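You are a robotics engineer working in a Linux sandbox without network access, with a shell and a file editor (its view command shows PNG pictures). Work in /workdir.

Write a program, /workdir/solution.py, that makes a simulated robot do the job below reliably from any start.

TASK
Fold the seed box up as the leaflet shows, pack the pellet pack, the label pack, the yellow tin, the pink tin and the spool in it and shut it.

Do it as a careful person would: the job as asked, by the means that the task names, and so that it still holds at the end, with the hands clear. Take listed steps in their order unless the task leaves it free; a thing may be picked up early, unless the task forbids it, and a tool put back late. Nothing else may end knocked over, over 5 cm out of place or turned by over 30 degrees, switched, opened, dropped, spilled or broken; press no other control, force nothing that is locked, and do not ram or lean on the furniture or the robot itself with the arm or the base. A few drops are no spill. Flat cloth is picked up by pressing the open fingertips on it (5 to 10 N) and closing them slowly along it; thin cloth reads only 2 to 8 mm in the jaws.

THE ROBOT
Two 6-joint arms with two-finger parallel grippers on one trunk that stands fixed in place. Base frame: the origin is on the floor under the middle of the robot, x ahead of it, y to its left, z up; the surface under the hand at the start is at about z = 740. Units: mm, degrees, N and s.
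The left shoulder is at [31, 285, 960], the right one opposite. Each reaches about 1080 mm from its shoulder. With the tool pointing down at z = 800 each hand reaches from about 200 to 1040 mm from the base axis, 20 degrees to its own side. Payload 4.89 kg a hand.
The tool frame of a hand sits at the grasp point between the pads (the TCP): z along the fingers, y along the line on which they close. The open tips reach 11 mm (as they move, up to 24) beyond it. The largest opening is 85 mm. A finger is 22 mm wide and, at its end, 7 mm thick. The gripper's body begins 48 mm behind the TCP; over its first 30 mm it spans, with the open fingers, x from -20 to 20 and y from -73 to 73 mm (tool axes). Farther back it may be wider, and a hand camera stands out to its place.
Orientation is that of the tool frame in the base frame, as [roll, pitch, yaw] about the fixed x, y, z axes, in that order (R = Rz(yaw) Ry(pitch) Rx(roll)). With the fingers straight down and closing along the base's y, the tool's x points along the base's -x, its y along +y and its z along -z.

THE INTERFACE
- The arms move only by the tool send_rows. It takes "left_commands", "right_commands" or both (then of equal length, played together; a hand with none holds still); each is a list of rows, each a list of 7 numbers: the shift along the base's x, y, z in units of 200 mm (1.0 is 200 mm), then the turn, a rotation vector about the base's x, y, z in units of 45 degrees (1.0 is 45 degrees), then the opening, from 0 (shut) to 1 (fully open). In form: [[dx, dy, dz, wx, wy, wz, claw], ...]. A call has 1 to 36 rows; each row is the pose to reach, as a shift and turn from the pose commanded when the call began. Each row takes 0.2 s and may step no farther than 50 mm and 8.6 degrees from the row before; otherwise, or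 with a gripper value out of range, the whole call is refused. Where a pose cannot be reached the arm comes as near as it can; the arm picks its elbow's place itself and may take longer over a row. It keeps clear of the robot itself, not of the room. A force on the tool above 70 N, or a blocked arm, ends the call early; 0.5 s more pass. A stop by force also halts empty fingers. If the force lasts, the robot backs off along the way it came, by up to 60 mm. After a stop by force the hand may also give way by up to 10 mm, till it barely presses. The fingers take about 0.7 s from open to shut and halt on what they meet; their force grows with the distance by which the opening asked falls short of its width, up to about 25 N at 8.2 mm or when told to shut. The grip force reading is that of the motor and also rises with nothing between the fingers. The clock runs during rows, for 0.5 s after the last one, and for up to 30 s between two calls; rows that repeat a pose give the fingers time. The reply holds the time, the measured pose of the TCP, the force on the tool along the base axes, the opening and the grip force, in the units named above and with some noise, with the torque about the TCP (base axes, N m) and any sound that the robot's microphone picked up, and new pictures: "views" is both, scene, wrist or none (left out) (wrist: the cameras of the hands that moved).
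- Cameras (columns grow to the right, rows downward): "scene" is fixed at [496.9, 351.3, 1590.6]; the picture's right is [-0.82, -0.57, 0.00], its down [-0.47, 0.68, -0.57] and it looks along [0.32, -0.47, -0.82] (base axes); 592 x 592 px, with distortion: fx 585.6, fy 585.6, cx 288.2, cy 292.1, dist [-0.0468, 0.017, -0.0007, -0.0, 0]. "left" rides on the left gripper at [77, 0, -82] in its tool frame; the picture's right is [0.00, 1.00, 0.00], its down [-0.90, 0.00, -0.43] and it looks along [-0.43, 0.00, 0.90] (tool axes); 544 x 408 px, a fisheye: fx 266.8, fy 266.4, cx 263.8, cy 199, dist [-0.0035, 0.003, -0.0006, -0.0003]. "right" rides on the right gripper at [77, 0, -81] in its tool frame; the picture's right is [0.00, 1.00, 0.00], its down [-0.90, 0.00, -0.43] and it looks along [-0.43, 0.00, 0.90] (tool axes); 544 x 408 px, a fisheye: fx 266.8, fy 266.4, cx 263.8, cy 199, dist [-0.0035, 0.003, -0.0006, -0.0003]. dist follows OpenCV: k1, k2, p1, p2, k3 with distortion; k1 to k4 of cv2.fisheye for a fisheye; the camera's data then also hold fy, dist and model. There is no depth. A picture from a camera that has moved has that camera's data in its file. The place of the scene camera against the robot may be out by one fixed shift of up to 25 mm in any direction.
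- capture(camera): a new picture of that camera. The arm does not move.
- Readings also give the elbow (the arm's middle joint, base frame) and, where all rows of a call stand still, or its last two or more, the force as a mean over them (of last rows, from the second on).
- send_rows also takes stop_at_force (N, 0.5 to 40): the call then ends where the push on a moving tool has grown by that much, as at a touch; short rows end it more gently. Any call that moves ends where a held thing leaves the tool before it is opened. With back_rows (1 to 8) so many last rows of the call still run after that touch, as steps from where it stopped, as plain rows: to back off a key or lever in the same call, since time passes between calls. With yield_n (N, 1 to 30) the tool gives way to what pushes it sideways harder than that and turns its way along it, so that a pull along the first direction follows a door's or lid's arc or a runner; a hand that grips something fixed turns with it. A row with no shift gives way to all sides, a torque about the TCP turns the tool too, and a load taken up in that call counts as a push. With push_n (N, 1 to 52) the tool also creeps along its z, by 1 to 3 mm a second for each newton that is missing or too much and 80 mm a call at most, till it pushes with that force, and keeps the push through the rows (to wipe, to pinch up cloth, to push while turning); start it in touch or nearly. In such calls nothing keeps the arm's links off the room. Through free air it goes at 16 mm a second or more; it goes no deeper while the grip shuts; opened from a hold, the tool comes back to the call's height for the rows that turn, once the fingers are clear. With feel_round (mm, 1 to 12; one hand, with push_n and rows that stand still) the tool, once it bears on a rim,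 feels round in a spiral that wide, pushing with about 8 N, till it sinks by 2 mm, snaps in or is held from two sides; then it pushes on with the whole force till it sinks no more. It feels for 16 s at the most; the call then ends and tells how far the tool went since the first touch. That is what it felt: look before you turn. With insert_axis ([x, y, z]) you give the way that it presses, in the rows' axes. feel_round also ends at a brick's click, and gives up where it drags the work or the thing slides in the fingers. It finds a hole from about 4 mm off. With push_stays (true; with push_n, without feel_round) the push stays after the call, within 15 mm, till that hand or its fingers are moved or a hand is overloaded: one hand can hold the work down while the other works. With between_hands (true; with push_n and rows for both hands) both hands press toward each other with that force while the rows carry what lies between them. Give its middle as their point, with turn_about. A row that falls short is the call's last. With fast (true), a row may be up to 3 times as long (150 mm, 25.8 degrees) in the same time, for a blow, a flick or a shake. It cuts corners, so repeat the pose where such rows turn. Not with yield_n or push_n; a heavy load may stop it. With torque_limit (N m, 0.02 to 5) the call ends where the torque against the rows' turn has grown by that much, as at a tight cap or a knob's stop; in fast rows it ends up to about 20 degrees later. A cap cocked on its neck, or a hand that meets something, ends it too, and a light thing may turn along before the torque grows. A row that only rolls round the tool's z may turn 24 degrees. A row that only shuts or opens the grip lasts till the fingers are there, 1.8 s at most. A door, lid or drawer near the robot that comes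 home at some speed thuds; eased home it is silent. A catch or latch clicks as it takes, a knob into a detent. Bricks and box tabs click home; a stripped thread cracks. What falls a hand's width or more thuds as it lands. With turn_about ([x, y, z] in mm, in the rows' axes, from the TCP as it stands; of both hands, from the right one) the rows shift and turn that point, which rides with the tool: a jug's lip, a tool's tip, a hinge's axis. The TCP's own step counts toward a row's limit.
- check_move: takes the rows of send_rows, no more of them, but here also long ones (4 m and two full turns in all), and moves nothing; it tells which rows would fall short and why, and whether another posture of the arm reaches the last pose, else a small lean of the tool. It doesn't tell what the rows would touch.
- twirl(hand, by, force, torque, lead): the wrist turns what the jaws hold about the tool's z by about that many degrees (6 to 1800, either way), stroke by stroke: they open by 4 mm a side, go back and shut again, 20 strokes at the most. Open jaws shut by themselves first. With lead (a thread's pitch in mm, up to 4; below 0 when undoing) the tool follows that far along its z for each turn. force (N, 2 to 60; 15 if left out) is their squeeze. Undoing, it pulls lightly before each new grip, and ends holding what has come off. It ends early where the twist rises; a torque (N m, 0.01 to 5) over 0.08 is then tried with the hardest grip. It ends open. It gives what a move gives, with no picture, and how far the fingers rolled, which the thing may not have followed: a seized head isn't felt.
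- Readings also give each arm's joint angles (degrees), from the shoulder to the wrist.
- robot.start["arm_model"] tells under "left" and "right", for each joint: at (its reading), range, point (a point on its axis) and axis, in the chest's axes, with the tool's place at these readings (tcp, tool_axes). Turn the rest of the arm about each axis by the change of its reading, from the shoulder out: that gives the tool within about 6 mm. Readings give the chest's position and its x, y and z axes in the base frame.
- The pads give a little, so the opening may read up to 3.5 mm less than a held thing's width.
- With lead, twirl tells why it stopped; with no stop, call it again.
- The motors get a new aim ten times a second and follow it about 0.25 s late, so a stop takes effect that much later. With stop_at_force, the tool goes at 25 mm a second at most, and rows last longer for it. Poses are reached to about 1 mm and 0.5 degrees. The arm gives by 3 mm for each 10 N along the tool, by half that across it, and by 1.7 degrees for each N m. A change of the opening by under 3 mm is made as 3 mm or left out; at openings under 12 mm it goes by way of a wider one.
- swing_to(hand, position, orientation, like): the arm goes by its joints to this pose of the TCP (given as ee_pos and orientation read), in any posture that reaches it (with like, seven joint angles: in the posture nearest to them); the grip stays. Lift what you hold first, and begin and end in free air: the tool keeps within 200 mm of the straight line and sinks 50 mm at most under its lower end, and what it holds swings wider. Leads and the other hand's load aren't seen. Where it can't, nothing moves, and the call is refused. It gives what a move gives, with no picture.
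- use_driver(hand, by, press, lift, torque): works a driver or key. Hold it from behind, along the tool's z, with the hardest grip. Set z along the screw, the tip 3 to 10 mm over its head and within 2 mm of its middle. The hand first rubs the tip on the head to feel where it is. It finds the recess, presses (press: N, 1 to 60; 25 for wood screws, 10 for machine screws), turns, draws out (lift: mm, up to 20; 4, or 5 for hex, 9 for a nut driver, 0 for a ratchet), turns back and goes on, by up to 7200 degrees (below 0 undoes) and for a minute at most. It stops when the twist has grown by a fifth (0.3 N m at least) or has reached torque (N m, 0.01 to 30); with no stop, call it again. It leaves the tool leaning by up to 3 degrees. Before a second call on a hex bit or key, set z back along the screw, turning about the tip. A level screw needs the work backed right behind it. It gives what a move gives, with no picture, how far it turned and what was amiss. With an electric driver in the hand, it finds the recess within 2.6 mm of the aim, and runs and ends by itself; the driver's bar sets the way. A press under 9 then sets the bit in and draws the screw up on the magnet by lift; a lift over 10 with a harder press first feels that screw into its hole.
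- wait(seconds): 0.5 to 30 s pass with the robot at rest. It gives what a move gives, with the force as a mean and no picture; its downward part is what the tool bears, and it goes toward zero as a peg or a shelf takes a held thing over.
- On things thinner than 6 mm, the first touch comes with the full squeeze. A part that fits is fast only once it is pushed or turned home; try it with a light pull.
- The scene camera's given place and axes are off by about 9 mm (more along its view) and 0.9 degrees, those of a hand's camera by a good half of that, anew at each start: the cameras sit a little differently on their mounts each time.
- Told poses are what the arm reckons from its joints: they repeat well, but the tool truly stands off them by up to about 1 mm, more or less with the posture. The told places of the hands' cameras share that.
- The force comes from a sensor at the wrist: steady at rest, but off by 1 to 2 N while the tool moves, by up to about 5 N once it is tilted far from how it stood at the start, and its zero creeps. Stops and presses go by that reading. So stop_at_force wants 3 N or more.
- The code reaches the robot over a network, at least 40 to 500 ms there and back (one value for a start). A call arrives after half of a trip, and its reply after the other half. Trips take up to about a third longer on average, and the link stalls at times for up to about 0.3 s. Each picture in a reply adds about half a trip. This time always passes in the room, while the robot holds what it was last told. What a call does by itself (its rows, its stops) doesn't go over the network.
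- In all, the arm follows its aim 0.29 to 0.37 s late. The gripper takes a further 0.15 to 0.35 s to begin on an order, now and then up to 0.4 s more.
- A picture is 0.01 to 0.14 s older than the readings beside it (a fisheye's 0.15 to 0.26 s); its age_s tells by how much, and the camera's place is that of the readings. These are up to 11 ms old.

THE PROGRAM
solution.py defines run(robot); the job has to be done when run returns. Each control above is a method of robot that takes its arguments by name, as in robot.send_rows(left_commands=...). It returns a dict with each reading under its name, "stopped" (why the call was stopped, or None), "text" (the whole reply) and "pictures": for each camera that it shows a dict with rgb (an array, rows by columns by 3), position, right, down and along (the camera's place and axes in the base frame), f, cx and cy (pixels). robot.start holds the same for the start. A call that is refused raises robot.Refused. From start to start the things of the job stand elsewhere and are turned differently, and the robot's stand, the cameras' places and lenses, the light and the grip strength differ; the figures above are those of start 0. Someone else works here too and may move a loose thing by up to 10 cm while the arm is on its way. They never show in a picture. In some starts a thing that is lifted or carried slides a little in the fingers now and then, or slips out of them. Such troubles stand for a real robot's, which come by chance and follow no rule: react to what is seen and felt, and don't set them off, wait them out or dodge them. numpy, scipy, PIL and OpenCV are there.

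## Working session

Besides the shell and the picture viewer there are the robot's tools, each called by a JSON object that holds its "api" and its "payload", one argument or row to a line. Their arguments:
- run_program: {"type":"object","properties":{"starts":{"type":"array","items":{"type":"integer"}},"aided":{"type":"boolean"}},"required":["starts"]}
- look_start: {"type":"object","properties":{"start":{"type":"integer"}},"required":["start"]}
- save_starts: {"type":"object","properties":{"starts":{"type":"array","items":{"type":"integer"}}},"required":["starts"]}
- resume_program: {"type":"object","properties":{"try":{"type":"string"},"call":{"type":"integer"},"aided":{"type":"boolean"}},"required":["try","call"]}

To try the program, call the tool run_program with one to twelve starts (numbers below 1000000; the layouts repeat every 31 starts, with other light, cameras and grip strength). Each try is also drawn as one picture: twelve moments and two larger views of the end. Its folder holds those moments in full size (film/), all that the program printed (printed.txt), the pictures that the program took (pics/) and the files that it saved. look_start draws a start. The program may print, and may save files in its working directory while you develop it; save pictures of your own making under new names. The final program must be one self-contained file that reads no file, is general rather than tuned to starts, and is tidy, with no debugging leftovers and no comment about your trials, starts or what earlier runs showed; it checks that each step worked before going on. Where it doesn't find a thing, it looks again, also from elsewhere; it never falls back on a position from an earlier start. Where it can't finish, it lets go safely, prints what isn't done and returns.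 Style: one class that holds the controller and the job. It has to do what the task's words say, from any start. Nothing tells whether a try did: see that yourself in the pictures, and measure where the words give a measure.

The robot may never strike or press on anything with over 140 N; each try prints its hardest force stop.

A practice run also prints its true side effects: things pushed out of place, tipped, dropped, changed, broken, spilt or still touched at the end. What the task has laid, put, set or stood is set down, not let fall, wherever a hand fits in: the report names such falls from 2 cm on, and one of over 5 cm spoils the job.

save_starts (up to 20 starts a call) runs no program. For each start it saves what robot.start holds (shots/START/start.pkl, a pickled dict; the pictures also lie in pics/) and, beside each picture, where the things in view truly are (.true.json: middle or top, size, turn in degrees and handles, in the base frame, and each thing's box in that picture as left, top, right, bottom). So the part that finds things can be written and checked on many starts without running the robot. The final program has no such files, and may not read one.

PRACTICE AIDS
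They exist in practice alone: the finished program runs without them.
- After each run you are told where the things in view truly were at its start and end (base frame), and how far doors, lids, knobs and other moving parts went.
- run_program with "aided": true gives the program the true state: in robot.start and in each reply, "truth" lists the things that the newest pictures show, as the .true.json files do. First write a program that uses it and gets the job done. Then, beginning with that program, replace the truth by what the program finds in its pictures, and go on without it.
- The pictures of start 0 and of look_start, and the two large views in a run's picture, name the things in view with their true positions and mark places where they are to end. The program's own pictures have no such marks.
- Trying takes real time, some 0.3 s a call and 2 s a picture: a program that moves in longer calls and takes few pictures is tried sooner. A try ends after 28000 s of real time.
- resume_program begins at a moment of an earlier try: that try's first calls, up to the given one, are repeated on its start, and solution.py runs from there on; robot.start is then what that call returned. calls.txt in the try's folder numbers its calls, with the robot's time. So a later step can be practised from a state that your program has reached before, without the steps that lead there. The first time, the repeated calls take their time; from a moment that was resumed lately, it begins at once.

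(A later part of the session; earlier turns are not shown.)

```bash
cd /workdir/w; ls; cat t2.py; cat core.py
```

```text
core.py
core_old.py
dbg.py
dbg_old.py
dry.py
ed.py
job.py
job_old.py
lg.sh
log
mk.sh
off.py
run_id.py
see.py
st
stats.py
sum.sh
t.py
t1.py
t2.py
tt.py
def run(robot):
    s=Dbg(robot)
    if s.reply['time_s']<300:
        s.folds['side'][0]=87; s.folds['front ear'][:]=s.folds['back ear'][:]=-20
        s.fold_panel(FAR_SIDE)
    else:
        s.steps('shut')
import re
import numpy as np
from collections import namedtuple
from scipy.spatial.transform import Rotation

Pose = namedtuple('Pose', 'p R g')      # TCP, tool axes, opening in mm
HANDS = ('left', 'right')
ARM_FOOT = {'left': np.array([60., 420., 0.]), 'right': np.array([60., -420., 0.])}
X, Y, Z = np.eye(3)
CARD = 3.0
MIDDLE = 73 * Y                         # of the flat blank, in the box's axes
WRIST, REACH = 266, 865                 # fingertips to wrist; the wrist's greatest distance from the arm's foot
JUT = 72                                # from the table's edge to the middle of the tray while it is folded
FOLD_AT, PACK_AT = -230, -140           # the tray's y while its walls are folded, and after that
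DRAG_TILT = {'left': 25, 'right': 10}
OVERSHOOT = 1.12                        # the blank lags behind the fingertips that drag it
DRAG_POINTS = [np.array([k * x, y, 0.]) for x, y in ((0, -168), (60, -168), (0, -112), (60, -112), (127, -50), (127, 50), (70, 0),
                                                    (60, 112), (118, 235), (60, 220), (0, 220), (60, 270), (0, 270)) for k in (-1, 1)]
TILT, GRIP_HEIGHT = 20, 9               # the lean of the hand and the height of its tips as it picks a thing up
Panel = namedtuple('Panel', 'name out hinge length lift_at fold_at overfold least')
NEAR_SIDE = Panel('side', X, 101.5, 51.2, 45, 45, 158, 85)
FAR_SIDE = Panel('side', -X, 101.5, 51.2, -25, 25, 160, 85)
NEAR_WING = Panel('wing', X, 97, 43, 275, 275, 168, 90)
FAR_WING = Panel('wing', -X, 97, 43, 202, 275, 168, 90)
FLAP = Panel('flap', Y, 301, 42, -10, -10, 122, 58)


class Failed(Exception):
    pass


class Slipped(Exception):
    pass


def sin(a): return np.sin(np.radians(a))
def cos(a): return np.cos(np.radians(a))
def azimuth(v): return np.degrees(np.arctan2(v[1], v[0]))
def wrap(a): return (a + 180) % 360 - 180
def unit(v): return np.asarray(v, float) / np.linalg.norm(v)
def turn(v): return Rotation.from_rotvec(np.asarray(v, float), degrees=True).as_matrix()
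def turn_of(R): return Rotation.from_matrix(R).as_rotvec(degrees=True)


def frame(z, x):
    z = unit(z)
    x = unit(np.asarray(x, float) - z * (z @ x))
    return np.c_[x, np.cross(z, x), z]


def overreach(g):
    return np.interp(g, [0, 20, 30, 40, 50, 60, 70, 78, 85], [24.1, 24, 23.4, 22.4, 21, 19, 16.3, 13.6, 10.9])


def tip_of(q): return q.p + q.R[:, 2] * overreach(q.g)
def shifted(q, d): return q._replace(p=q.p + np.asarray(d, float))


class Core:
    def __init__(self, robot):
        self.robot, self.reply = robot, robot.start
        self.aim = {h: self.measured(h) for h in HANDS}
        self.zero = {h: np.zeros(3) for h in HANDS}
        self.origin, self.axes = np.array([700, -230, 740.]), turn(180 * Z)
        self.headroom, self.held, self.clicks = 130, None, 0

    def measured(self, h):
        r = self.reply
        R = Rotation.from_euler('xyz', r[h + '_orientation'], degrees=True).as_matrix()
        return Pose(np.array(r[h + '_ee_pos'], float), R, float(np.clip(r[h + '_gripper_width'], 0, 85)))

    def raw_force(self, h):
        return np.array(self.reply.get(h + '_mean force') or self.reply[h + '_ft_force'], float)

    def tare(self, h): self.zero[h] = self.raw_force(h)
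    def force(self, h): return self.axes.T @ (self.raw_force(h) - self.zero[h])
    def world(self, p): return self.origin + self.axes @ np.asarray(p, float)
    def local(self, p): return self.axes.T @ (np.asarray(p, float) - self.origin)
    def tip(self, h): return self.local(tip_of(self.measured(h)))

    def pose(self, tip, z=-Z, x=X, g=0):
        R = self.axes @ frame(z, x)
        return Pose(self.world(tip) - R[:, 2] * overreach(g), R, g)

    def square_pose(self, tip, z=-Z, x=X):
        """A pose in the axes that the box would have if it were turned square to the table's edge."""
        axes = turn(180 * Z)
        R = axes @ frame(z, x)
        return Pose(self.world(MIDDLE) + axes @ (tip - MIDDLE) - R[:, 2] * overreach(0), R, 0)

    def rows_between(self, h, a, b, step, swing):
        def split(q):
            axis = np.cross(-Z, q.R[:, 2])
            n = np.linalg.norm(axis)
            lean = axis / (n + 1e-9) * np.degrees(np.arctan2(n, -q.R[2, 2]))
            home = 180 + azimuth(q.p - ARM_FOOT[h])
            return np.r_[lean, home + wrap(azimuth(turn(-lean) @ q.R[:, 0]) - home)]
        w = turn_of(b.R @ a.R.T)
        if np.linalg.norm(w) < 60:
            angle, at = np.linalg.norm(w), lambda t: turn(w * t) @ a.R
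        else:
            u, v = split(a), split(b)
            angle = np.linalg.norm((v - u)[:3]) + abs((v - u)[3])
            def at(t):
                m = u + (v - u) * t
                return turn(m[:3]) @ frame(-Z, [cos(m[3]), sin(m[3]), 0])
        n = int(np.ceil(max(np.linalg.norm(b.p - a.p) / step, angle / swing, 1)))
        return [Pose(a.p + (b.p - a.p) * t, at(t), b.g) for t in np.arange(1, n + 1) / n]

    def move(self, step=42, swing=8, rest=0, views=None, left=(), right=(), **options):
        rows = {}
        for h, ways in (('left', left), ('right', right)):
            if len(ways):
                ends = [self.aim[h], *ways]
                rows[h] = [q for a, b in zip(ends, ways) for q in self.rows_between(h, a, b, step, swing)]
        n = max(map(len, rows.values())) + rest
        for r in rows.values():
            r += [r[-1]] * (n - len(r))
        done = 0
        while done < n:
            args, end = dict(options), min(done + 36, n)
            for h, r in rows.items():
                a = self.aim[h]
                args[h + '_commands'] = [np.r_[(q.p - a.p) / 200, turn_of(q.R @ a.R.T) / 45, q.g / 85].tolist()
                                         for q in r[done:end]]
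            if views and end == n:
                args['views'] = views
            self.reply = self.robot.send_rows(**args)
            self.sent(rows)
            self.clicks += self.reply['text'].count('click')
            stop = self.reply['stopped'] or ('out of reach' if 'short by' in self.reply['text'] else '')
            idle = {h: [self.aim[h]] for h in HANDS if h not in rows}
            for h, r in rows.items():
                self.aim[h] = r[end - 1]
            if stop:
                self.aim = {h: self.measured(h)._replace(g=self.aim[h].g) for h in HANDS}
            if 'left the tool' in stop:
                self.note('stop')
                if self.held:
                    self.held = None
                    raise Slipped
                ways = {h: r[done + int(re.search(r'row (\d+)', stop)[1]) - 1:] for h, r in rows.items()}
                return self.move(step=step, swing=swing, views=views, **ways, **idle, **options)
            if stop:
                if 'stop_at_force' in options and stop != 'out of reach':
                    return True
                raise Failed('the arm was stopped: ' + stop)
            done = end
        return False

    def sent(self, rows): pass

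    def go(self, h, *ways, **options): return self.move(**{h: ways}, **options)

    def nudge(self, h, d, **options):
        return self.go(h, shifted(self.aim[h], self.axes @ np.asarray(d, float)), **options)

    def press(self, h, want, tolerance=2.5, mask=(1, 1, 1)):
        for _ in range(5):
            miss = (np.asarray(want) - self.force(h)) * mask
            if np.linalg.norm(miss) < tolerance:
                return
            self.nudge(h, -miss * [.38, .38, .48], step=4, rest=2)

    def rise(self, h, height=None):
        now = self.measured(h)._replace(g=self.aim[h].g)
        self.go(h, shifted(now, 2 * Z), shifted(now, max(2, (height or self.headroom) - self.tip(h)[2]) * Z))

    def route(self, h, q, height=None):
        """Way points to above the pose q that keep to the hand's own side of the box."""
        ends = [shifted(e, Z * max(0, (height or self.headroom) - self.local(tip_of(e))[2])) for e in (self.aim[h], q)]
        a, b = (self.local(tip_of(e)) for e in ends)
        if abs(a[0] - b[0]) < 60:
            return ends
        lane = max(a[1], b[1], 150) if h == 'right' else min(a[1], b[1], -170)
        return [ends[0], *(shifted(e, self.axes @ Y * (lane - p[1])) for e, p in zip(ends, (a, b))), ends[1]]

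    def park(self, h):
        self.rise(h)
        self.go(h, self.square_pose([40, -290 if h == 'left' else 320, self.headroom + 30], x=.1 * X - self.aim[h].R[:, 0]))
```

```bash
cd /workdir/w; cat job.py
```

```text
class Job(See):
    def note(self,*a): pass

    # Looking

    def look_from(self, h, tip, z=-Z, x=X):
        q = self.square_pose(tip, z, x)
        self.go(h, shifted(self.aim[h], Z * max(0, self.headroom - self.tip(h)[2])), q, rest=2)
        return self.look(h)

    def survey(self):
        """Find the blank, the table's edge and the five things, and true up both hand cameras on the blank."""
        for middle in ((700, -230), (760, -130), (760, -330)):
            self.set_box((*middle, 180))
            self.move(rest=2, left=[self.pose([-40, -430, 300])], right=[self.pose([-20, 20, 290])])
            sights = [self.look(h) for h in HANDS]
            sights += [self.look_from('right', [-70, y, 220], x=[.2, j, 0]) for y, j in ((60, 1), (-10, -1))]
            self.park('right')
            sights += [self.look_from('left', [-70, y, 220], [-.25, 0, -1], [.3, -1, 0]) for y in (-230, -430)]
            if self.find_box(sights) and self.calibrate(sights):
                self.find_edge(sights)
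                for name in THINGS:
                    self.find_thing(name, sights)
                return
        raise Failed('the flat box is not to be seen')

    def locate_box(self, reach=14):
        self.park('left')
        for tip in ([-20, 60, self.headroom + 120], [-60, 0, self.headroom + 170]):
            sight = self.look_from('right', tip)
            if self.fit_box(sight, reach) or self.fit_box(sight, 40) or self.find_box([sight]) and self.fit_box(sight, 30):
                return sight
        raise Failed('the box is not as it should be')

    # Bringing the blank to the table's edge

    def room_at(self, name, place):
        """The gap between a thing and the box at this place."""
        return gap(placed(box_solids(self.folds), place), thing_solids(THINGS[name], self.places[name])[0]).min()

    def next_stroke(self, goal):
        now = self.box_place()
        spin = wrap(goal[2] - now[2])
        if abs(spin) > 50:
            pivot = np.array([self.edge + 95, goal[1] - 120, 0])
            yaw = now[2] + np.clip(spin, -45, 45) * (np.linalg.norm((self.world(MIDDLE) - pivot)[:2]) < 40)
            goal = np.r_[(pivot - turn(Z * yaw) @ MIDDLE)[:2], yaw]
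        return np.r_[goal[:2] - now[:2], wrap(goal[2] - now[2])]

    def drag_point(self, h, way):
        """The point of the blank that stays on the table and in reach all the way and lies farthest to the hand's side."""
        def usable(point):
            track = np.vstack([placed([point], self.box_place() + way * t) for t in np.linspace(0, 1, 5)])
            reach = np.linalg.norm((track - ARM_FOOT[h])[:, :2], axis=1).max() - WRIST * sin(DRAG_TILT[h])
            return track[:, 0].min() > self.edge + 15 and reach < REACH
        side = lambda point: placed([point], self.box_place() + way / 2)[0][1] * ARM_FOOT[h][1]
        return max(filter(usable, DRAG_POINTS), key=side, default=None)

    def drag(self, way, force=12):
        """Slide and turn the flat blank under one fingertip of each hand."""
        for way in (way, way * .6, way * .3):
            points = {h: self.drag_point(h, way) for h in HANDS}
            if all(p is not None for p in points.values()):
                break
        else:
            raise Failed('the blank is out of reach')
        start, ends = self.box_place(), {}
        at = lambda point, t: placed([point], start + way * t)[0]
        for h, tilt in DRAG_TILT.items():
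            away = unit((at(points[h], .5) - ARM_FOOT[h]) * [1, 1, 0])
            ends[h] = points[h] + Z * (CARD + 11 * sin(tilt)), frame(-Z * cos(tilt) + away * sin(tilt), -away)

        def poses(*stations):
            return {h: [Pose(at(p, t) + Z * up - R[:, 2] * overreach(0), R, 0) for t, up in stations] for h, (p, R) in ends.items()}
        self.go('right', *poses((0, 110))['right'])
        self.move(rest=2, **poses((0, 110), (0, 25), (0, 5)))
        for h in HANDS:
            self.tare(h)
        self.move(step=4, rest=2, **poses((0, -force / 2)))
        n = int(max(np.linalg.norm(way[:2]), abs(way[2]) * 4) / 10) + 2
        self.move(rest=1, **poses(*((t, -force / 2) for t in np.arange(1, n + 1) / n)))
        self.note('drag')
        self.move(**poses((1, 4), (1, 120)))
        self.set_box(start + way / OVERSHOOT)

    def set_aside(self, name):
        """Put a thing down on bare table, left of where the box is folded."""
        h, spots = 'left', GRID.reshape(-1, 3)
        self.park('right')
        self.fetch(name)
        start = self.places.pop(name)
        free = (blur(self.bare, ring(0, 70)).ravel() > .97) & (spots[:, 1] > 70) & (np.linalg.norm(spots - ARM_FOOT[h], axis=1) < REACH)
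        for place in self.places.values():
            free &= np.linalg.norm(spots[:, :2] - place[:2], axis=1) > 110
        if not free.any():
            raise Failed(f'there is no room to set the {name} aside')
        spot = min(spots[free, :2], key=lambda s: np.linalg.norm(s - start[:2]))
        grip, way = self.aim[h], np.r_[spot - start[:2], 0]
        try:
            self.go(h, shifted(grip, 36 * Z), shifted(grip, way + 36 * Z), shifted(grip, way + 20 * Z), rest=1)
            self.go(h, shifted(grip, way - 4 * Z), step=4, stop_at_force=4)
            self.let_go()
            self.places[name] = start + way
        except Slipped:
            self.search(name)

    def place_blank(self):
        goal = np.array([self.edge + JUT, FOLD_AT, 180])
        for _ in range(16):
            way = self.next_stroke(goal)
            sweep = lambda n: min(self.room_at(n, self.box_place() + way * t) for t in np.linspace(.1, 1.1, 11))
            blocking = [n for n in self.places if self.room_at(n, goal) < 25 or sweep(n) < 3]
            if blocking:
                self.set_aside(blocking[0])
            elif abs(way[0]) < 3 and abs(way[1]) < 15 and abs(wrap(self.box_place()[2] - 180)) < 1.5:
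                return
            else:
                self.drag(way * OVERSHOOT)
            self.locate_box(25)
        raise Failed('the blank does not follow the fingers')

    # Folding

    def hold(self, h, x, y, force=25, side=(0, 0), lean=None, tilt=30, g=0):
        if lean is None:
            lean = [.4, -.9, 0] if h == 'left' else [.1, 1, 0]
        lean = unit(lean)
        R = frame(-Z * cos(tilt) - lean * sin(tilt), Y if h == 'left' else -Y)
        q = self.pose([x, y, CARD + abs(R[2, :2]) @ [11, 7]], R[:, 2], R[:, 0], g)
        self.go(h, *self.route(h, q), shifted(q, 20 * Z), shifted(q, 5 * Z), rest=2)
        self.tare(h)
        self.nudge(h, [0, 0, -5 - .35 * force], step=4, rest=2)
        self.press(h, [*side, force])
        self.note('hold', h)

    def behind(self, panel, angle, radius):
        """The right fingertip against the outer face of a panel that stands at this angle."""
        out, along = panel.out, X + Y - abs(panel.out)
        tilt = np.interp(angle, [55, 95], [30, 0]) if out[0] > 0 else 15 * out[1]
        corner = (out * (panel.hinge + radius * cos(angle) + 1.5 * sin(angle)) + along * panel.fold_at
                  + Z * (1.5 + radius * sin(angle) - 1.5 * cos(angle)))
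        tip = corner + 11 * (out * cos(tilt) - Z * sin(tilt))
        return self.pose(tip, -Z * cos(tilt) - out * sin(tilt) - .25 * Y * along[1], abs(out))

    def overfold(self, panel, first, top):
        at = lambda a: self.behind(panel, a, panel.length - 12)
        for a in (first, 65, 65):
            self.go('right', *map(at, np.linspace(a, top, int((top - a) / 8) + 1)), rest=4, step=15)
            self.note('over', 'right')
            self.go('right', *map(at, np.linspace(top, 65, 8)))
        self.go('right', shifted(self.aim['right'], 15 * self.axes @ panel.out))

    def hook_panel(self, panel):
        under = self.behind(panel, -35, panel.length)
        outside_it = shifted(under, 25 * self.axes @ panel.out)
        self.go('right', *self.route('right', outside_it), outside_it, under, rest=1)
        return -25

    def lift_panel(self, panel):
        """Raise a panel off the table by the friction of a fingertip that pushes on its edge and leans along with it."""
        h, out, along = 'right', panel.out, X + Y - abs(panel.out)

        def at(angle, radius, up=0):
            lean = np.interp(angle, [0, 16, 24, 50], [4, 20, 20, 0])
            corner = out * (panel.hinge + radius * cos(angle)) + along * panel.lift_at + Z * (radius * sin(angle) + up)
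            return self.pose(corner + 11 * (out * cos(lean) + Z * sin(lean)), out * sin(lean) - Z * cos(lean), abs(out))
        beside = lambda up: at(0, panel.length + 8, up)
        self.press('left', 36 * Z - 9 * out)
        self.go(h, *self.route(h, beside(5)))
        for force in (18, 21, 24, 24):
            self.go(h, beside(20), beside(5), rest=2)
            self.tare(h)
            self.go(h, beside(-3), at(0, panel.length - 4, -3), step=3, rest=2)
            self.press(h, force * out + 4 * Z, 2); self.note('edge', h)
            radius = panel.length + self.axes.T @ (self.aim[h].p - at(0, panel.length).p) @ out
            floor = (self.measured(h).p - at(0, panel.length).p)[2]
            self.go(h, *(at(a, radius, floor) for a in (0, 3, 7, 11, 16, 22, 30, 38, 46, 54, 62)), rest=2)
            self.note('arc')
            lifted = np.linalg.norm(self.force(h)) > 3
            self.go(h, at(0, panel.length - 16, panel.length - 4), beside(panel.length - 6), step=20)
            if lifted:
                break
        first = self.behind(panel, 8, panel.length + 8)
        self.go(h, shifted(first, 25 * Z), first, step=20)
        return 18

    def fold_panel(self, panel):
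        """Fold a side, a wing or the flap so far that it springs back to its upright rest."""
        halves = [panel.out[0] >= 0, panel.out[0] <= 0]
        angle, top = 0, panel.overfold
        for _ in range(3):
            if angle < 20:
                first = self.hook_panel(panel) if panel.out[0] > 0 else self.lift_panel(panel)
            else:
                first = min(angle - 10, 55)
                q = self.behind(panel, first - 10, panel.length + 8)
                self.go('right', *self.route('right', q), q)
            self.overfold(panel, first, top)
            q = self.pose([-20, {'side': 150, 'wing': 340, 'flap': 280}[panel.name], 170], x=[1, -.3, 0] if panel is FLAP else [.3, 1, 0])
            self.go('right', *self.route('right', q), q, rest=2)
            angle = self.fold_angle(self.look('right'), panel.name, halves)
            self.note('angle', panel.name, angle)
            if angle > panel.least:
                return
            if angle > 60:
                top = min(top + 1.3 * (panel.least - 3 - angle), 178)
        raise Failed(f'a {panel.name} of the box does not stay up')

    def fold_sides(self):
        self.park('right')
        self.hold('left', 10, -25, side=(-2, 0))
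        for half, panel in enumerate((NEAR_SIDE, FAR_SIDE)):
            self.folds['front ear'][half] = self.folds['back ear'][half] = -18
            self.fold_panel(panel)

    def ear_pose(self, h, k, j, a):
        along, out = np.array([-k * sin(a), j * cos(a), 0]), np.array([k * cos(a), j * sin(a), 0])
        x = Y if h == 'right' and j < 0 else X
        half = 11 * abs(out @ x) + 7 * np.sqrt(1 - (out @ x) ** 2)
        return self.pose([k * 103, j * 83.2, 13] + 44 * along + (half + 1.5) * out, [-.2 * max(out[0], -.5 if j < 0 else -1), -.1 if h == 'right' else .1, -1], x)

    def fold_ear(self, h, k, j, top):
        at = lambda a: self.ear_pose(h, k, j, a)
        angles = self.folds['back ear' if j > 0 else 'front ear']
        first = min(angles[int(k < 0)] - 22, -35)
        self.go(h, *self.route(h, at(first)), shifted(at(first), 60 * Z))
        self.go(h, *map(at, np.linspace(first, top, int((top - first) / 8))), rest=4, step=15)
        self.go(h, *map(at, np.linspace(top, 55, 8)), shifted(at(55), 110 * Z))
        angles[int(k < 0)] = 90

    def erect_side(self, h, k):
        at = lambda x: self.pose([k * x, -60, 36], [0, -.1 if h == 'right' else .1, -1], Y if h == 'right' else X)
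        half = 7 if h == 'right' else 11
        self.go(h, *self.route(h, at(135), 90), at(135))
        self.go(h, at(99 + half), step=8, rest=2)
        self.go(h, at(135), shifted(at(135), 90 * Z))

    def fold_ears(self):
        self.rise('left', 25)
        self.hold('left', 40, -62)
        for k, j, top in ((1, 1, 170), (-1, 1, 170), (-1, -1, 162)):
            self.fold_ear('right', k, j, top)
        self.erect_side('right', -1)
        self.brace_tray()
        self.fold_ear('left', 1, -1, 165)
        self.erect_side('left', 1)

    def brace_tray(self):
        self.park('right')
        self.locate_box()
        self.hold('right', -10, 30, lean=Y, g=50)

    def front_pose(self, x, y, z, tilt, g=0, lean=0):
        """(y, z): tip of the inner pad"""
        R = turn([lean, 0, 0]) @ frame([-sin(tilt), 0, -cos(tilt)], X)
        return self.pose(np.array([x, y, z]) - (Y * cos(lean) + Z * sin(lean)) * g / 2, R[:, 2], R[:, 0], g)

    def hook_front(self, hinge=-86.6, radius=38, top=85):
        h = 'left'

        def at(a):
            z = 1.5 + radius * sin(a) - 8 * cos(a)
            return self.front_pose(np.interp(z, [-12, 10], [93, 82]), hinge - radius * cos(a) - 9 * sin(a),
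                                   z - 5 * cos(a), np.interp(a, [25, 90], [55, 25]))
        first = -np.degrees(7 / radius)
        out = 35 * self.axes @ X
        self.go(h, shifted(at(first), out + 140 * Z), shifted(at(first), out), rest=1)
        self.go(h, at(first), step=8, rest=1)
        self.go(h, *map(at, np.linspace(first, top, 20)), rest=5)
        self.go(h, *map(at, np.linspace(top, 25, 8)), shifted(at(25), out), shifted(at(25), out + 110 * Z))
        self.folds['front'][:] = 48

    def crease_front(self):
        """Roll the front wall over with the shut fingers, which brace each other, so that its creases stay bent."""
        h = 'left'
        at = lambda w: self.front_pose(40, *w, 10)
        over = [(-145, 76), (-115, 88), (-95, 91), (-81, 89), (-68, 83), (-56, 72), (-48, 60), (-44, 48)]
        down = [(-42, 37), (-44, 27), (-48, 18), (-53, 12)]
        self.go(h, *self.route(h, at((-195, 55))), at((-195, 55)), step=30)
        self.tare(h)
        self.go(h, *map(at, over), step=8, rest=1); self.note('over', h)
        for _ in range(3):
            self.go(h, *map(at, down), step=5, rest=5); self.note('down', h)
            self.go(h, *map(at, [*down[-2::-1], over[-1]]), step=8); self.note('up', h)
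        self.go(h, *map(at, [(-50, 70), (-70, 95), (-90, 115)]), step=10)
        for name, angle in (('front', 52), ('rim', 55), ('liner', 32)):
            self.folds[name][:] = angle

    def roll_front(self):
        """Stand the wall up with the outer pad, turn its liner down with the inner one and squeeze them together."""
        h = 'left'
        at = lambda y, z, lean=0, g=58: self.front_pose(52, y, z, 10, g, lean)
        self.go(h, at(-110, 115, 45), at(-105, 80, 45), rest=2)
< truncated lines 296-315 >
...(h, 80)
            if self.clicks >= 2:
                return True
        return False

    def fold_front(self):
        self.brace_tray()
        self.hook_front()
        self.clicks = 0
        for _ in range(3):
            self.brace_tray()
            self.crease_front()
            if self.roll_front() and self.click_front():
                for name, angle in (('side', 89), ('front', 89.5), ('rim', 85), ('liner', 95)):
                    self.folds[name][:] = angle
                return
        raise Failed('the tabs of the front wall do not click home')

    def slide_tray(self, goal):
        h = 'left'
        self.park('right')
        self.locate_box()
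        self.park('right')
        q = self.pose([40, -83.3, 22], [-.2, 0, -1], X, 35)
        self.go(h, *self.route(h, q, 90), q)
        self.go(h, q._replace(g=0), rest=4)
        self.set_box(goal)
        self.go(h, self.pose([40, -83.3, 20], [-.2, 0, -1]), step=10, swing=3, rest=2)
        self.go(h, self.aim[h]._replace(g=24), rest=3)
        self.locate_box()

    def fold_lid_edges(self):
        self.slide_tray([self.edge + JUT, PACK_AT, 180])
        self.go('right', self.pose([0, 400, 200]))
        self.hold('left', -10, 200, lean=[.6, -.8, 0], tilt=35, side=(-2, 0))
        for panel in (NEAR_WING, FAR_WING, FLAP):
            self.fold_panel(panel)

    def behind_lid(self, x, angle, radius=145, up=1):
        """The right fingertip against the outer face of the lid, at the summed angle of back wall and lid."""
        wall = min(angle, 90) if up > 0 else np.interp(angle, [0, 45, 140], [0, 45, 90])
        along, out = np.array([0, cos(angle), sin(angle)]), np.array([0, sin(angle), -cos(angle)])
        hinge = np.array([x, 86.6 + 51 * cos(wall), 1.5 + 51 * sin(wall)])
        tilt = np.interp(angle, [50, 150], [50, 25])
        z, top = np.array([0, -sin(tilt), -cos(tilt)]), np.array([0, -cos(tilt), sin(tilt)])
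        gap = 1.5 + 20 * max(0, np.tan(np.radians(90 - tilt - angle)) if angle < 60 else 0)
        if up > 0:
            return self.pose(hinge + radius * along + (gap + 2 + 7 * abs(out @ top)) * out, z - .25 * X, X)
        return self.pose(hinge + radius * along + (gap + 11 * abs(out @ top)) * out, z, -top)

    def raise_back(self):
        h = 'right'
        self.rise('left')
        self.hold('left', 0, -25)
        at = lambda a: self.behind_lid(88, a)
        start = shifted(at(-3), 40 * self.axes @ Y)
        self.go(h, *self.route(h, start), shifted(start, 30 * Z), start, at(-3), step=30, rest=1)
        self.go(h, *map(at, np.linspace(0, 105, 26)), rest=8)
        self.go(h, *map(at, np.linspace(100, 25, 12)), shifted(at(25), 70 * self.axes @ Y), shifted(at(25), 90 * self.axes @ Y + 140 * Z))
        self.rise('left')
        self.folds['back'][:], self.folds['lid'][:] = 38, 1
        self.headroom = 220
        self.locate_box()
        if self.folds['back'][0] < 20:
            raise Failed('the back wall has not come up')

    # Packing

    def room_for(self, name, points):
        return min([gap(thing_solids(THINGS[n], p), points).min() for n, p in self.places.items() if n != name] + [15])

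    def grasp(self, name):
        """The side from which the left hand leans over the thing, the room for its fingers and the reach it lacks."""
        thing, spot = THINGS[name], np.r_[self.places[name][:2], TABLE]
        home = azimuth(ARM_FOOT['left'] - spot)
        if thing.length == thing.width:
            bearings = home + np.array([0, 20, -20, 40, -40, 60, -60, 85, -85])
        else:
            bearings = [home + wrap(2 * (self.places[name][2] - home)) / 2]
        fingers = np.array([(x, j * (thing.width / 2 + 15), 0) for x in (-12, 0, 20) for j in (-1, 1)])
        knuckles = np.array([(x, j * (thing.width / 2 + 35), 0) for x in (-5, 35) for j in (-1, 1)])
        walls = [solid for solid in self.box_now() if solid[:, 2].max() > TABLE + 20]

        def room_at(bearing):
            R = turn(Z * bearing)
            return min(self.room_for(name, spot + fingers @ R.T), gap(walls, spot + knuckles @ R.T).min())
        bearing = max(bearings, key=lambda b: min(room_at(b), 5))
        lean = turn(Z * bearing) @ X
        return lean, room_at(bearing), np.linalg.norm((spot + lean * WRIST * sin(TILT) - ARM_FOOT['left'])[:2]) - REACH

    def lane(self, name, length):
        """The free way, and its room, along which a thing can be drawn toward the left arm."""
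        spot = np.r_[self.places[name][:2], TABLE]
        corners = thing_solids(THINGS[name], self.places[name])[0]
        ways = [turn(Z * a) @ unit((ARM_FOOT['left'] - spot) * [1, 1, 0]) * length / cos(min(abs(a), 45))
                for a in (0, -15, 15, -30, 30, -45, 45, -60)]
        rooms = [min(self.room_for(name, np.vstack([corners + way * t for t in np.linspace(.2, 1, 8)])),
                     spot[0] + way[0] - self.edge - 25) for way in ways]
        return ways[np.argmax(rooms)], max(rooms)

    def easy(self, name):
        _, room, lack = self.grasp(name)
        return room >= 5 if lack < 0 else self.lane(name, lack + 30)[1] >= 15

    def draw_near(self, name, length):
        h, spot = 'left', np.r_[self.places[name][:2], TABLE + THINGS[name].height]
        away = unit((spot - ARM_FOOT[h]) * [1, 1, 0])
        R = frame(-Z * cos(45) + away * sin(45), np.cross(Z, away))
        q = Pose(spot + 3 * away + 5 * Z - R[:, 2] * overreach(0), R, 0)
        self.go(h, shifted(q, 60 * Z - 40 * away), shifted(q, 20 * Z), shifted(q, 5 * Z), rest=2)
        self.go(h, shifted(q, -3 * Z), step=4, rest=1); self.note('on top', h)
        way = self.lane(name, length)[0]
        self.go(h, shifted(self.aim[h], way), step=12, rest=1)
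        self.go(h, shifted(self.aim[h], 70 * Z))
        self.places[name][:2] += way[:2]

    def search(self, name):
        """Look for a thing from high above and from several sides."""
        for x, y, j in ((720, 150, 0), (780, 250, -1), (780, 50, -1), (680, -50, 0), (700, 420, -1)):
            R = frame([.2, 0, -1], [-.3 - (j == 0), -j, 0])
            self.rise('left')
            self.go('left', Pose(np.array([x, y, TABLE + 280]), R, 85), rest=2)
            if self.find_thing(name, [self.look('left')]):
                return True
        return False

    def fetch(self, name):
        h, thing = 'left', THINGS[name]
        for _ in range(8):
            if name not in self.places and not self.search(name):
                raise Failed(f'the {name} is not to be seen')
            lean, _, lack = self.grasp(name)
            spot = np.r_[self.places[name][:2], TABLE]
            R = frame(-Z * cos(TILT) - lean * sin(TILT), lean)
            at = lambda tip, g: Pose(tip - R[:, 2] * overreach(g), R, g)
            above = spot + 75 * Z + 10 * lean + unit((ARM_FOOT[h] - spot) * [1, 1, 0]) * max(0, lack)
            self.go(h, at(above, 85), rest=2)
            if not self.find_thing(name, [self.look(h)]):
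                del self.places[name]
                continue
            if np.linalg.norm(self.places[name][:2] - spot[:2]) > 15:
                continue
            lean, room, lack = self.grasp(name)
            if lack > 0 or room < -2:
                self.draw_near(name, max(lack, 0) + 30)
                continue
            R = frame(-Z * cos(TILT) - lean * sin(TILT), lean)
            tip = np.r_[self.places[name][:2], TABLE + GRIP_HEIGHT] - 3 * lean
            self.go(h, at(tip + 30 * Z, thing.width + 16), rest=1)
            if not self.go(h, at(tip, thing.width + 16), step=5, stop_at_force=6):
                self.go(h, self.aim[h]._replace(g=thing.width - 6), rest=4)
                self.note('gripped', h)
                if abs(self.measured(h).g - thing.width + 1) < 3.5:
                    self.held = name
                    return
            self.go(h, self.aim[h]._replace(g=thing.width + 20), rest=3)
            self.rise(h, 80)
        raise Failed(f'the {name} cannot be picked up')

    def let_go(self):
        name, self.held = self.held, None
        self.go('left', self.aim['left']._replace(g=THINGS[name].width + 7), rest=3)
        self.rise('left', 100)

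    def stow(self, name, slots):
        """Set the held thing down at the first of these places where it reaches the tray's floor; tell which."""
        h, g = 'left', self.aim['left'].g
        at = lambda x, y, up: self.pose([x - 3, y, GRIP_HEIGHT + up], [-sin(TILT), 0, -cos(TILT)], X, g)
        lifted = shifted(self.aim[h], 36 * Z)
        clear = shifted(lifted, self.axes @ Y * min(0, -165 - self.tip(h)[1]))
        lane = min(slots[0][0], 0)
        self.go(h, lifted, clear, at(lane, -165, 36), at(lane, -150, 68))
        for slot in slots:
            self.go(h, at(self.tip(h)[0] + 3, self.tip(h)[1], 68), at(*slot, 68), at(*slot, 52), rest=1)
            self.go(h, at(*slot, -3), step=5, stop_at_force=4)
            self.note('set down', h)
            if self.tip(h)[2] < GRIP_HEIGHT + CARD + 12:
                break
        self.let_go()
        self.go(h, shifted(self.aim[h], self.axes @ Y * (-170 - slot[1])))
        return np.array(slot)

    def free_slots(self, name, stowed):
        """Places for a thing in the tray, those farthest from the other things first."""
        thing = THINGS[name]
        if all(np.linalg.norm(place - THINGS[n].slot) < 8 for n, place in stowed.items()):
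            return [thing.slot, np.add(thing.slot, (-4, 0)), thing.slot]
        slots = [np.array([x * (84 - thing.length / 2), y * (47 - thing.width / 2)]) for x in np.linspace(-1, 1, 7) for y in (-1, 0, 1)]
        room = lambda slot: min(np.max(abs(slot - place) - np.add(THINGS[n][1:3], thing[1:3]) / 2 - (0, 11)) for n, place in stowed.items())
        return sorted(slots, key=room, reverse=True)[:4]

    def pack(self):
        stowed, waiting = {}, list(THINGS)
        for _ in range(6):
            self.park('right')
            self.headroom = 110
            try:
                while waiting:
                    for name in waiting:
                        if name not in self.places and not self.search(name):
                            raise Failed(f'the {name} is not to be seen')
                    nearest = min(waiting, key=lambda n: np.linalg.norm(self.places[n][:2] - ARM_FOOT['left'][:2]))
                    name = next(filter(self.easy, waiting), nearest)
                    self.fetch(name)
                    del self.places[name]
                    stowed[name] = self.stow(name, self.free_slots(name, stowed))
                    waiting.remove(name)
            except Slipped:
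                self.note('slipped', 'left')
            self.headroom = 220
            seen = self.tray_contents(self.locate_box())
            stowed.update({n: place for n, place in seen.items() if n not in self.places})
            for name in [n for n in stowed if n not in seen]:
                self.park('right')
                if self.search(name):
                    del stowed[name]
            waiting = [n for n in THINGS if n not in stowed]
            if not waiting:
                return
        raise Failed('things keep slipping out of the fingers')

    # Shutting

    def swing_lid(self, first, last):
        """Push the lid from one angle to another; False if it jams."""
        self.go('right', *(self.behind_lid(10, a, 110, -1) for a in np.linspace(first, last, int(abs(last - first) / 4) + 2)), rest=2)
        self.note(f'lid {last}')
        return np.linalg.norm(self.force('right')) < 9

    def tuck_lid(self):
        """Swing the lid down against a left fingertip that stops the tray, then bends the flap in past the rim."""
        stop = lambda y, z: self.pose([10, y - 9.5, z - 5.5], [0, .5, -.866], -Y)
        finger = lambda y, z: self.pose([10, y, z], [0, .18, -1], -Y)
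        behind = self.behind_lid(10, 35, 110, -1)
        start = shifted(behind, 80 * self.axes @ Y)
        self.go('right', shifted(start, 60 * self.axes @ Y + 170 * Z), shifted(start, 40 * self.axes @ Y + 40 * Z), start, behind)
        self.go('left', stop(-130, 130), stop(-105, 40), rest=1)
        self.go('left', stop(-86, 40), step=4, rest=2)
        self.set_box(self.box_place() + np.r_[2 * self.axes[:2, 1], 0])
        self.swing_lid(35, 125)
        self.tare('right')
        if not self.swing_lid(125, 155):
            return False
        self.go('left', stop(-120, 45), finger(-130, 84))
        self.go('left', finger(-116, 84), finger(-100, 76), finger(-84, 60), step=4, rest=2); self.note('flap bent')
        self.go('left', finger(-84, 48), step=4, rest=2)
        tucked = self.swing_lid(155, 163) and self.swing_lid(163, 168)
        self.go('left', finger(-86, 62), finger(-130, 80))
        return tucked

    def hold_lid(self):
        """Keep the lid pressed down while its creases settle, and let it go slowly."""
        self.go('right', *(self.behind_lid(10, a, 110, -1) for a in (173, 178, 183)), step=4, rest=2)
        self.press('right', 8 * Z, mask=Z); self.note('lid down', 'right')
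        self.robot.wait(seconds=30)
        self.nudge('right', 25 * Z, step=2, rest=2)

    def push_from_edge(self):
        """Push the box wholly onto the table."""
        at = lambda x: self.pose([x, 0, 28], [-.25, 0, -1])
        way = self.edge + 115 - self.origin[0]
        if way > 10:
            self.park('right')
            self.go('left', *self.route('left', at(135), 100), at(135))
            self.go('left', at(114 - way), step=6, rest=2)
            self.go('left', at(130 - way), shifted(at(130 - way), 100 * Z))
            self.set_box(self.box_place() + [way, 0, 0])

    def shut(self):
        for _ in range(3):
            tucked = self.tuck_lid()
            self.nudge('left', [0, -100, 50])
            if tucked:
                self.hold_lid()
                self.push_from_edge()
            else:
                self.swing_lid(155, 70)
            self.park('left')
            self.folds['flap'][:] = 86
            if (self.lid_angle(self.look_from('right', [-20, 60, 340])) > 160 and
                    self.lid_angle(self.look_from('right', [70, 20, 150], [-.3, 0, -1])) > 174):
                return
        raise Failed('the lid does not stay shut')

    def stand_clear(self):
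        """Put down what is held, and take both hands up."""
        for h in HANDS:
            try:
                if h == 'left' and self.held:
                    self.held = None
                    self.nudge(h, -(self.tip(h)[2] - 4) * Z, step=5, stop_at_force=4)
                if self.measured(h).g > self.aim[h].g + 3:
                    self.go(h, self.aim[h]._replace(g=min(self.measured(h).g + 12, 85)), rest=3)
                self.rise(h, 200)
            except (Failed, self.robot.Refused) as trouble:
                print(f'The {h} hand cannot be taken up: {trouble}')

    STEPS = ('survey', 'place_blank', 'fold_sides', 'fold_ears', 'fold_front', 'fold_lid_edges', 'raise_back', 'pack', 'shut')
```

{"api": "resume_program", "payload": {
  "try": "046_start45",
  "call": 70,
  "aided": true
}}

```text
start 45: the program ran to its end; ended at 210 s after 20 calls; force stops 0; side effects: seed box is still touched; picture: runs/049_start45/film.png
truly, at the start (base frame, mm): seed box middle [790.0, -265.0, 741.0], turned 159.0 degrees; pellet pack middle [708.0, 14.0, 752.0], turned 87.0 degrees; seed box inside top [790.0, -266.0, 743.0], turned 159.0 degrees; label pack middle [923.0, 95.0, 750.0], turned -101.0 degrees; yellow tin middle [828.0, 139.0, 751.0], turned -97.0 degrees; pink tin middle [816.0, 54.0, 751.0], turned -13.0 degrees; spool middle [856.0, 275.0, 753.0], turned 21.0 degrees; seed box right back ear middle [632.0, -325.0, 741.0], turned to 0.0 degrees (shut 90.0, open 0.0); seed box right side middle [671.0, -220.0, 741.0], turned to 0.0 degrees (shut 90.0, open 0.0); seed box right lid wing middle [603.0, -432.0, 741.0], turned to 0.0 degrees (shut 90.0, open 0.0); seed box right front ear middle [711.0, -115.0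, 741.0], turned to -0.0 degrees (shut 90.0, open 0.0); seed box back wall middle [751.0, -370.0, 741.0], turned to -0.0 degrees (shut 90.0, open 0.0); seed box lid middle [714.0, -470.0, 741.0], turned to 0.0 degrees (shut 90.0, open 0.0); seed box front wall middle [830.0, -159.0, 741.0], turned to -0.0 degrees (shut 90.0, open 0.0); seed box wall top middle [840.0, -132.0, 741.0], turned to -0.0 degrees (shut 90.0, open 0.0); seed box inner wall middle [850.0, -106.0, 741.0], turned to -0.0 degrees (shut 90.0, open 0.0)
truly, at the end (base frame, mm): seed box middle [665.0, -231.0, 741.0], turned 180.0 degrees; seed box inside top [665.0, -232.0, 743.0], turned 180.0 degrees; label pack middle [923.0, 95.0, 750.0], turned -101.0 degrees; seed box front wall middle [666.0, -118.0, 742.0], turned to 0.0 degrees (shut 90.0, open 0.0); seed box right side middle [562.0, -230.0, 767.0], turned to 87.1 degrees (shut 90.0, open 0.0); seed box wall top middle [666.0, -89.0, 742.0], turned to -0.0 degrees (shut 90.0, open 0.0); seed box right front ear middle [553.0, -119.0, 766.0], turned to -21.3 degrees (shut 90.0, open 0.0); seed box left side middle [768.0, -231.0, 767.0], turned to 87.0 degrees (shut 90.0, open 0.0); seed box inner wall middle [666.0, -61.0, 741.0], turned to 0.0 degrees (shut 90.0, open 0.0); seed box left front ear middle [779.0, -121.0, 766.0], turned to -20.8 degrees (shut 90.0, open 0.0); seed box back wall middle [665.0, -343.0, 741.0], turned to 0.0 degrees (shut 90.0, open 0.0); seed box right back ear middle [551.0, -340.0, 766.0], turned to -21.3 degrees (shut 90.0, open 0.0); seed box left back ear middle [778.0, -341.0, 766.0], turned to -20.8 degrees (shut 90.0, open 0.0); seed box lid middle [664.0, -450.0, 741.0], turned to -0.0 degrees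 (shut 90.0, open 0.0); seed box left lid wing middle [781.0, -454.0, 742.0], turned to 0.0 degrees (shut 90.0, open 0.0); seed box right lid wing middle [547.0, -452.0, 742.0], turned to 0.0 degrees (shut 90.0, open 0.0)
truly, parts that move: seed box right back ear turns from 90 (shut) to 0 (open) degrees: 0 at the start, -21.3 to 0 on the way, -21.3 at the end; seed box right side turns from 90 (shut) to 0 (open) degrees: 0 at the start, 0 to 87.1 on the way, 87.1 at the end; seed box right lid wing turns from 90 (shut) to 0 (open) degrees: 0 at the start, 0 to 0 on the way, 0 at the end; seed box right front ear turns from 90 (shut) to 0 (open) degrees: -0 at the start, -21.3 to -0 on the way, -21.3 at the end; seed box back wall turns from 90 (shut) to 0 (open) degrees: -0 at the start, -0 to -0 on the way, 0 at the end; seed box lid turns from 90 (shut) to 0 (open) degrees: 0 at the start, 0 to 0 on the way, -0 at the end; seed box front wall turns from 90 (shut) to 0 (open) degrees: -0 at the start, -0 to -0 on the way, 0 at the end; seed box wall top turns from 90 (shut) to 0 (open) degrees: -0 at the start, -0 to -0 on the way, -0 at the end
state loaded
```

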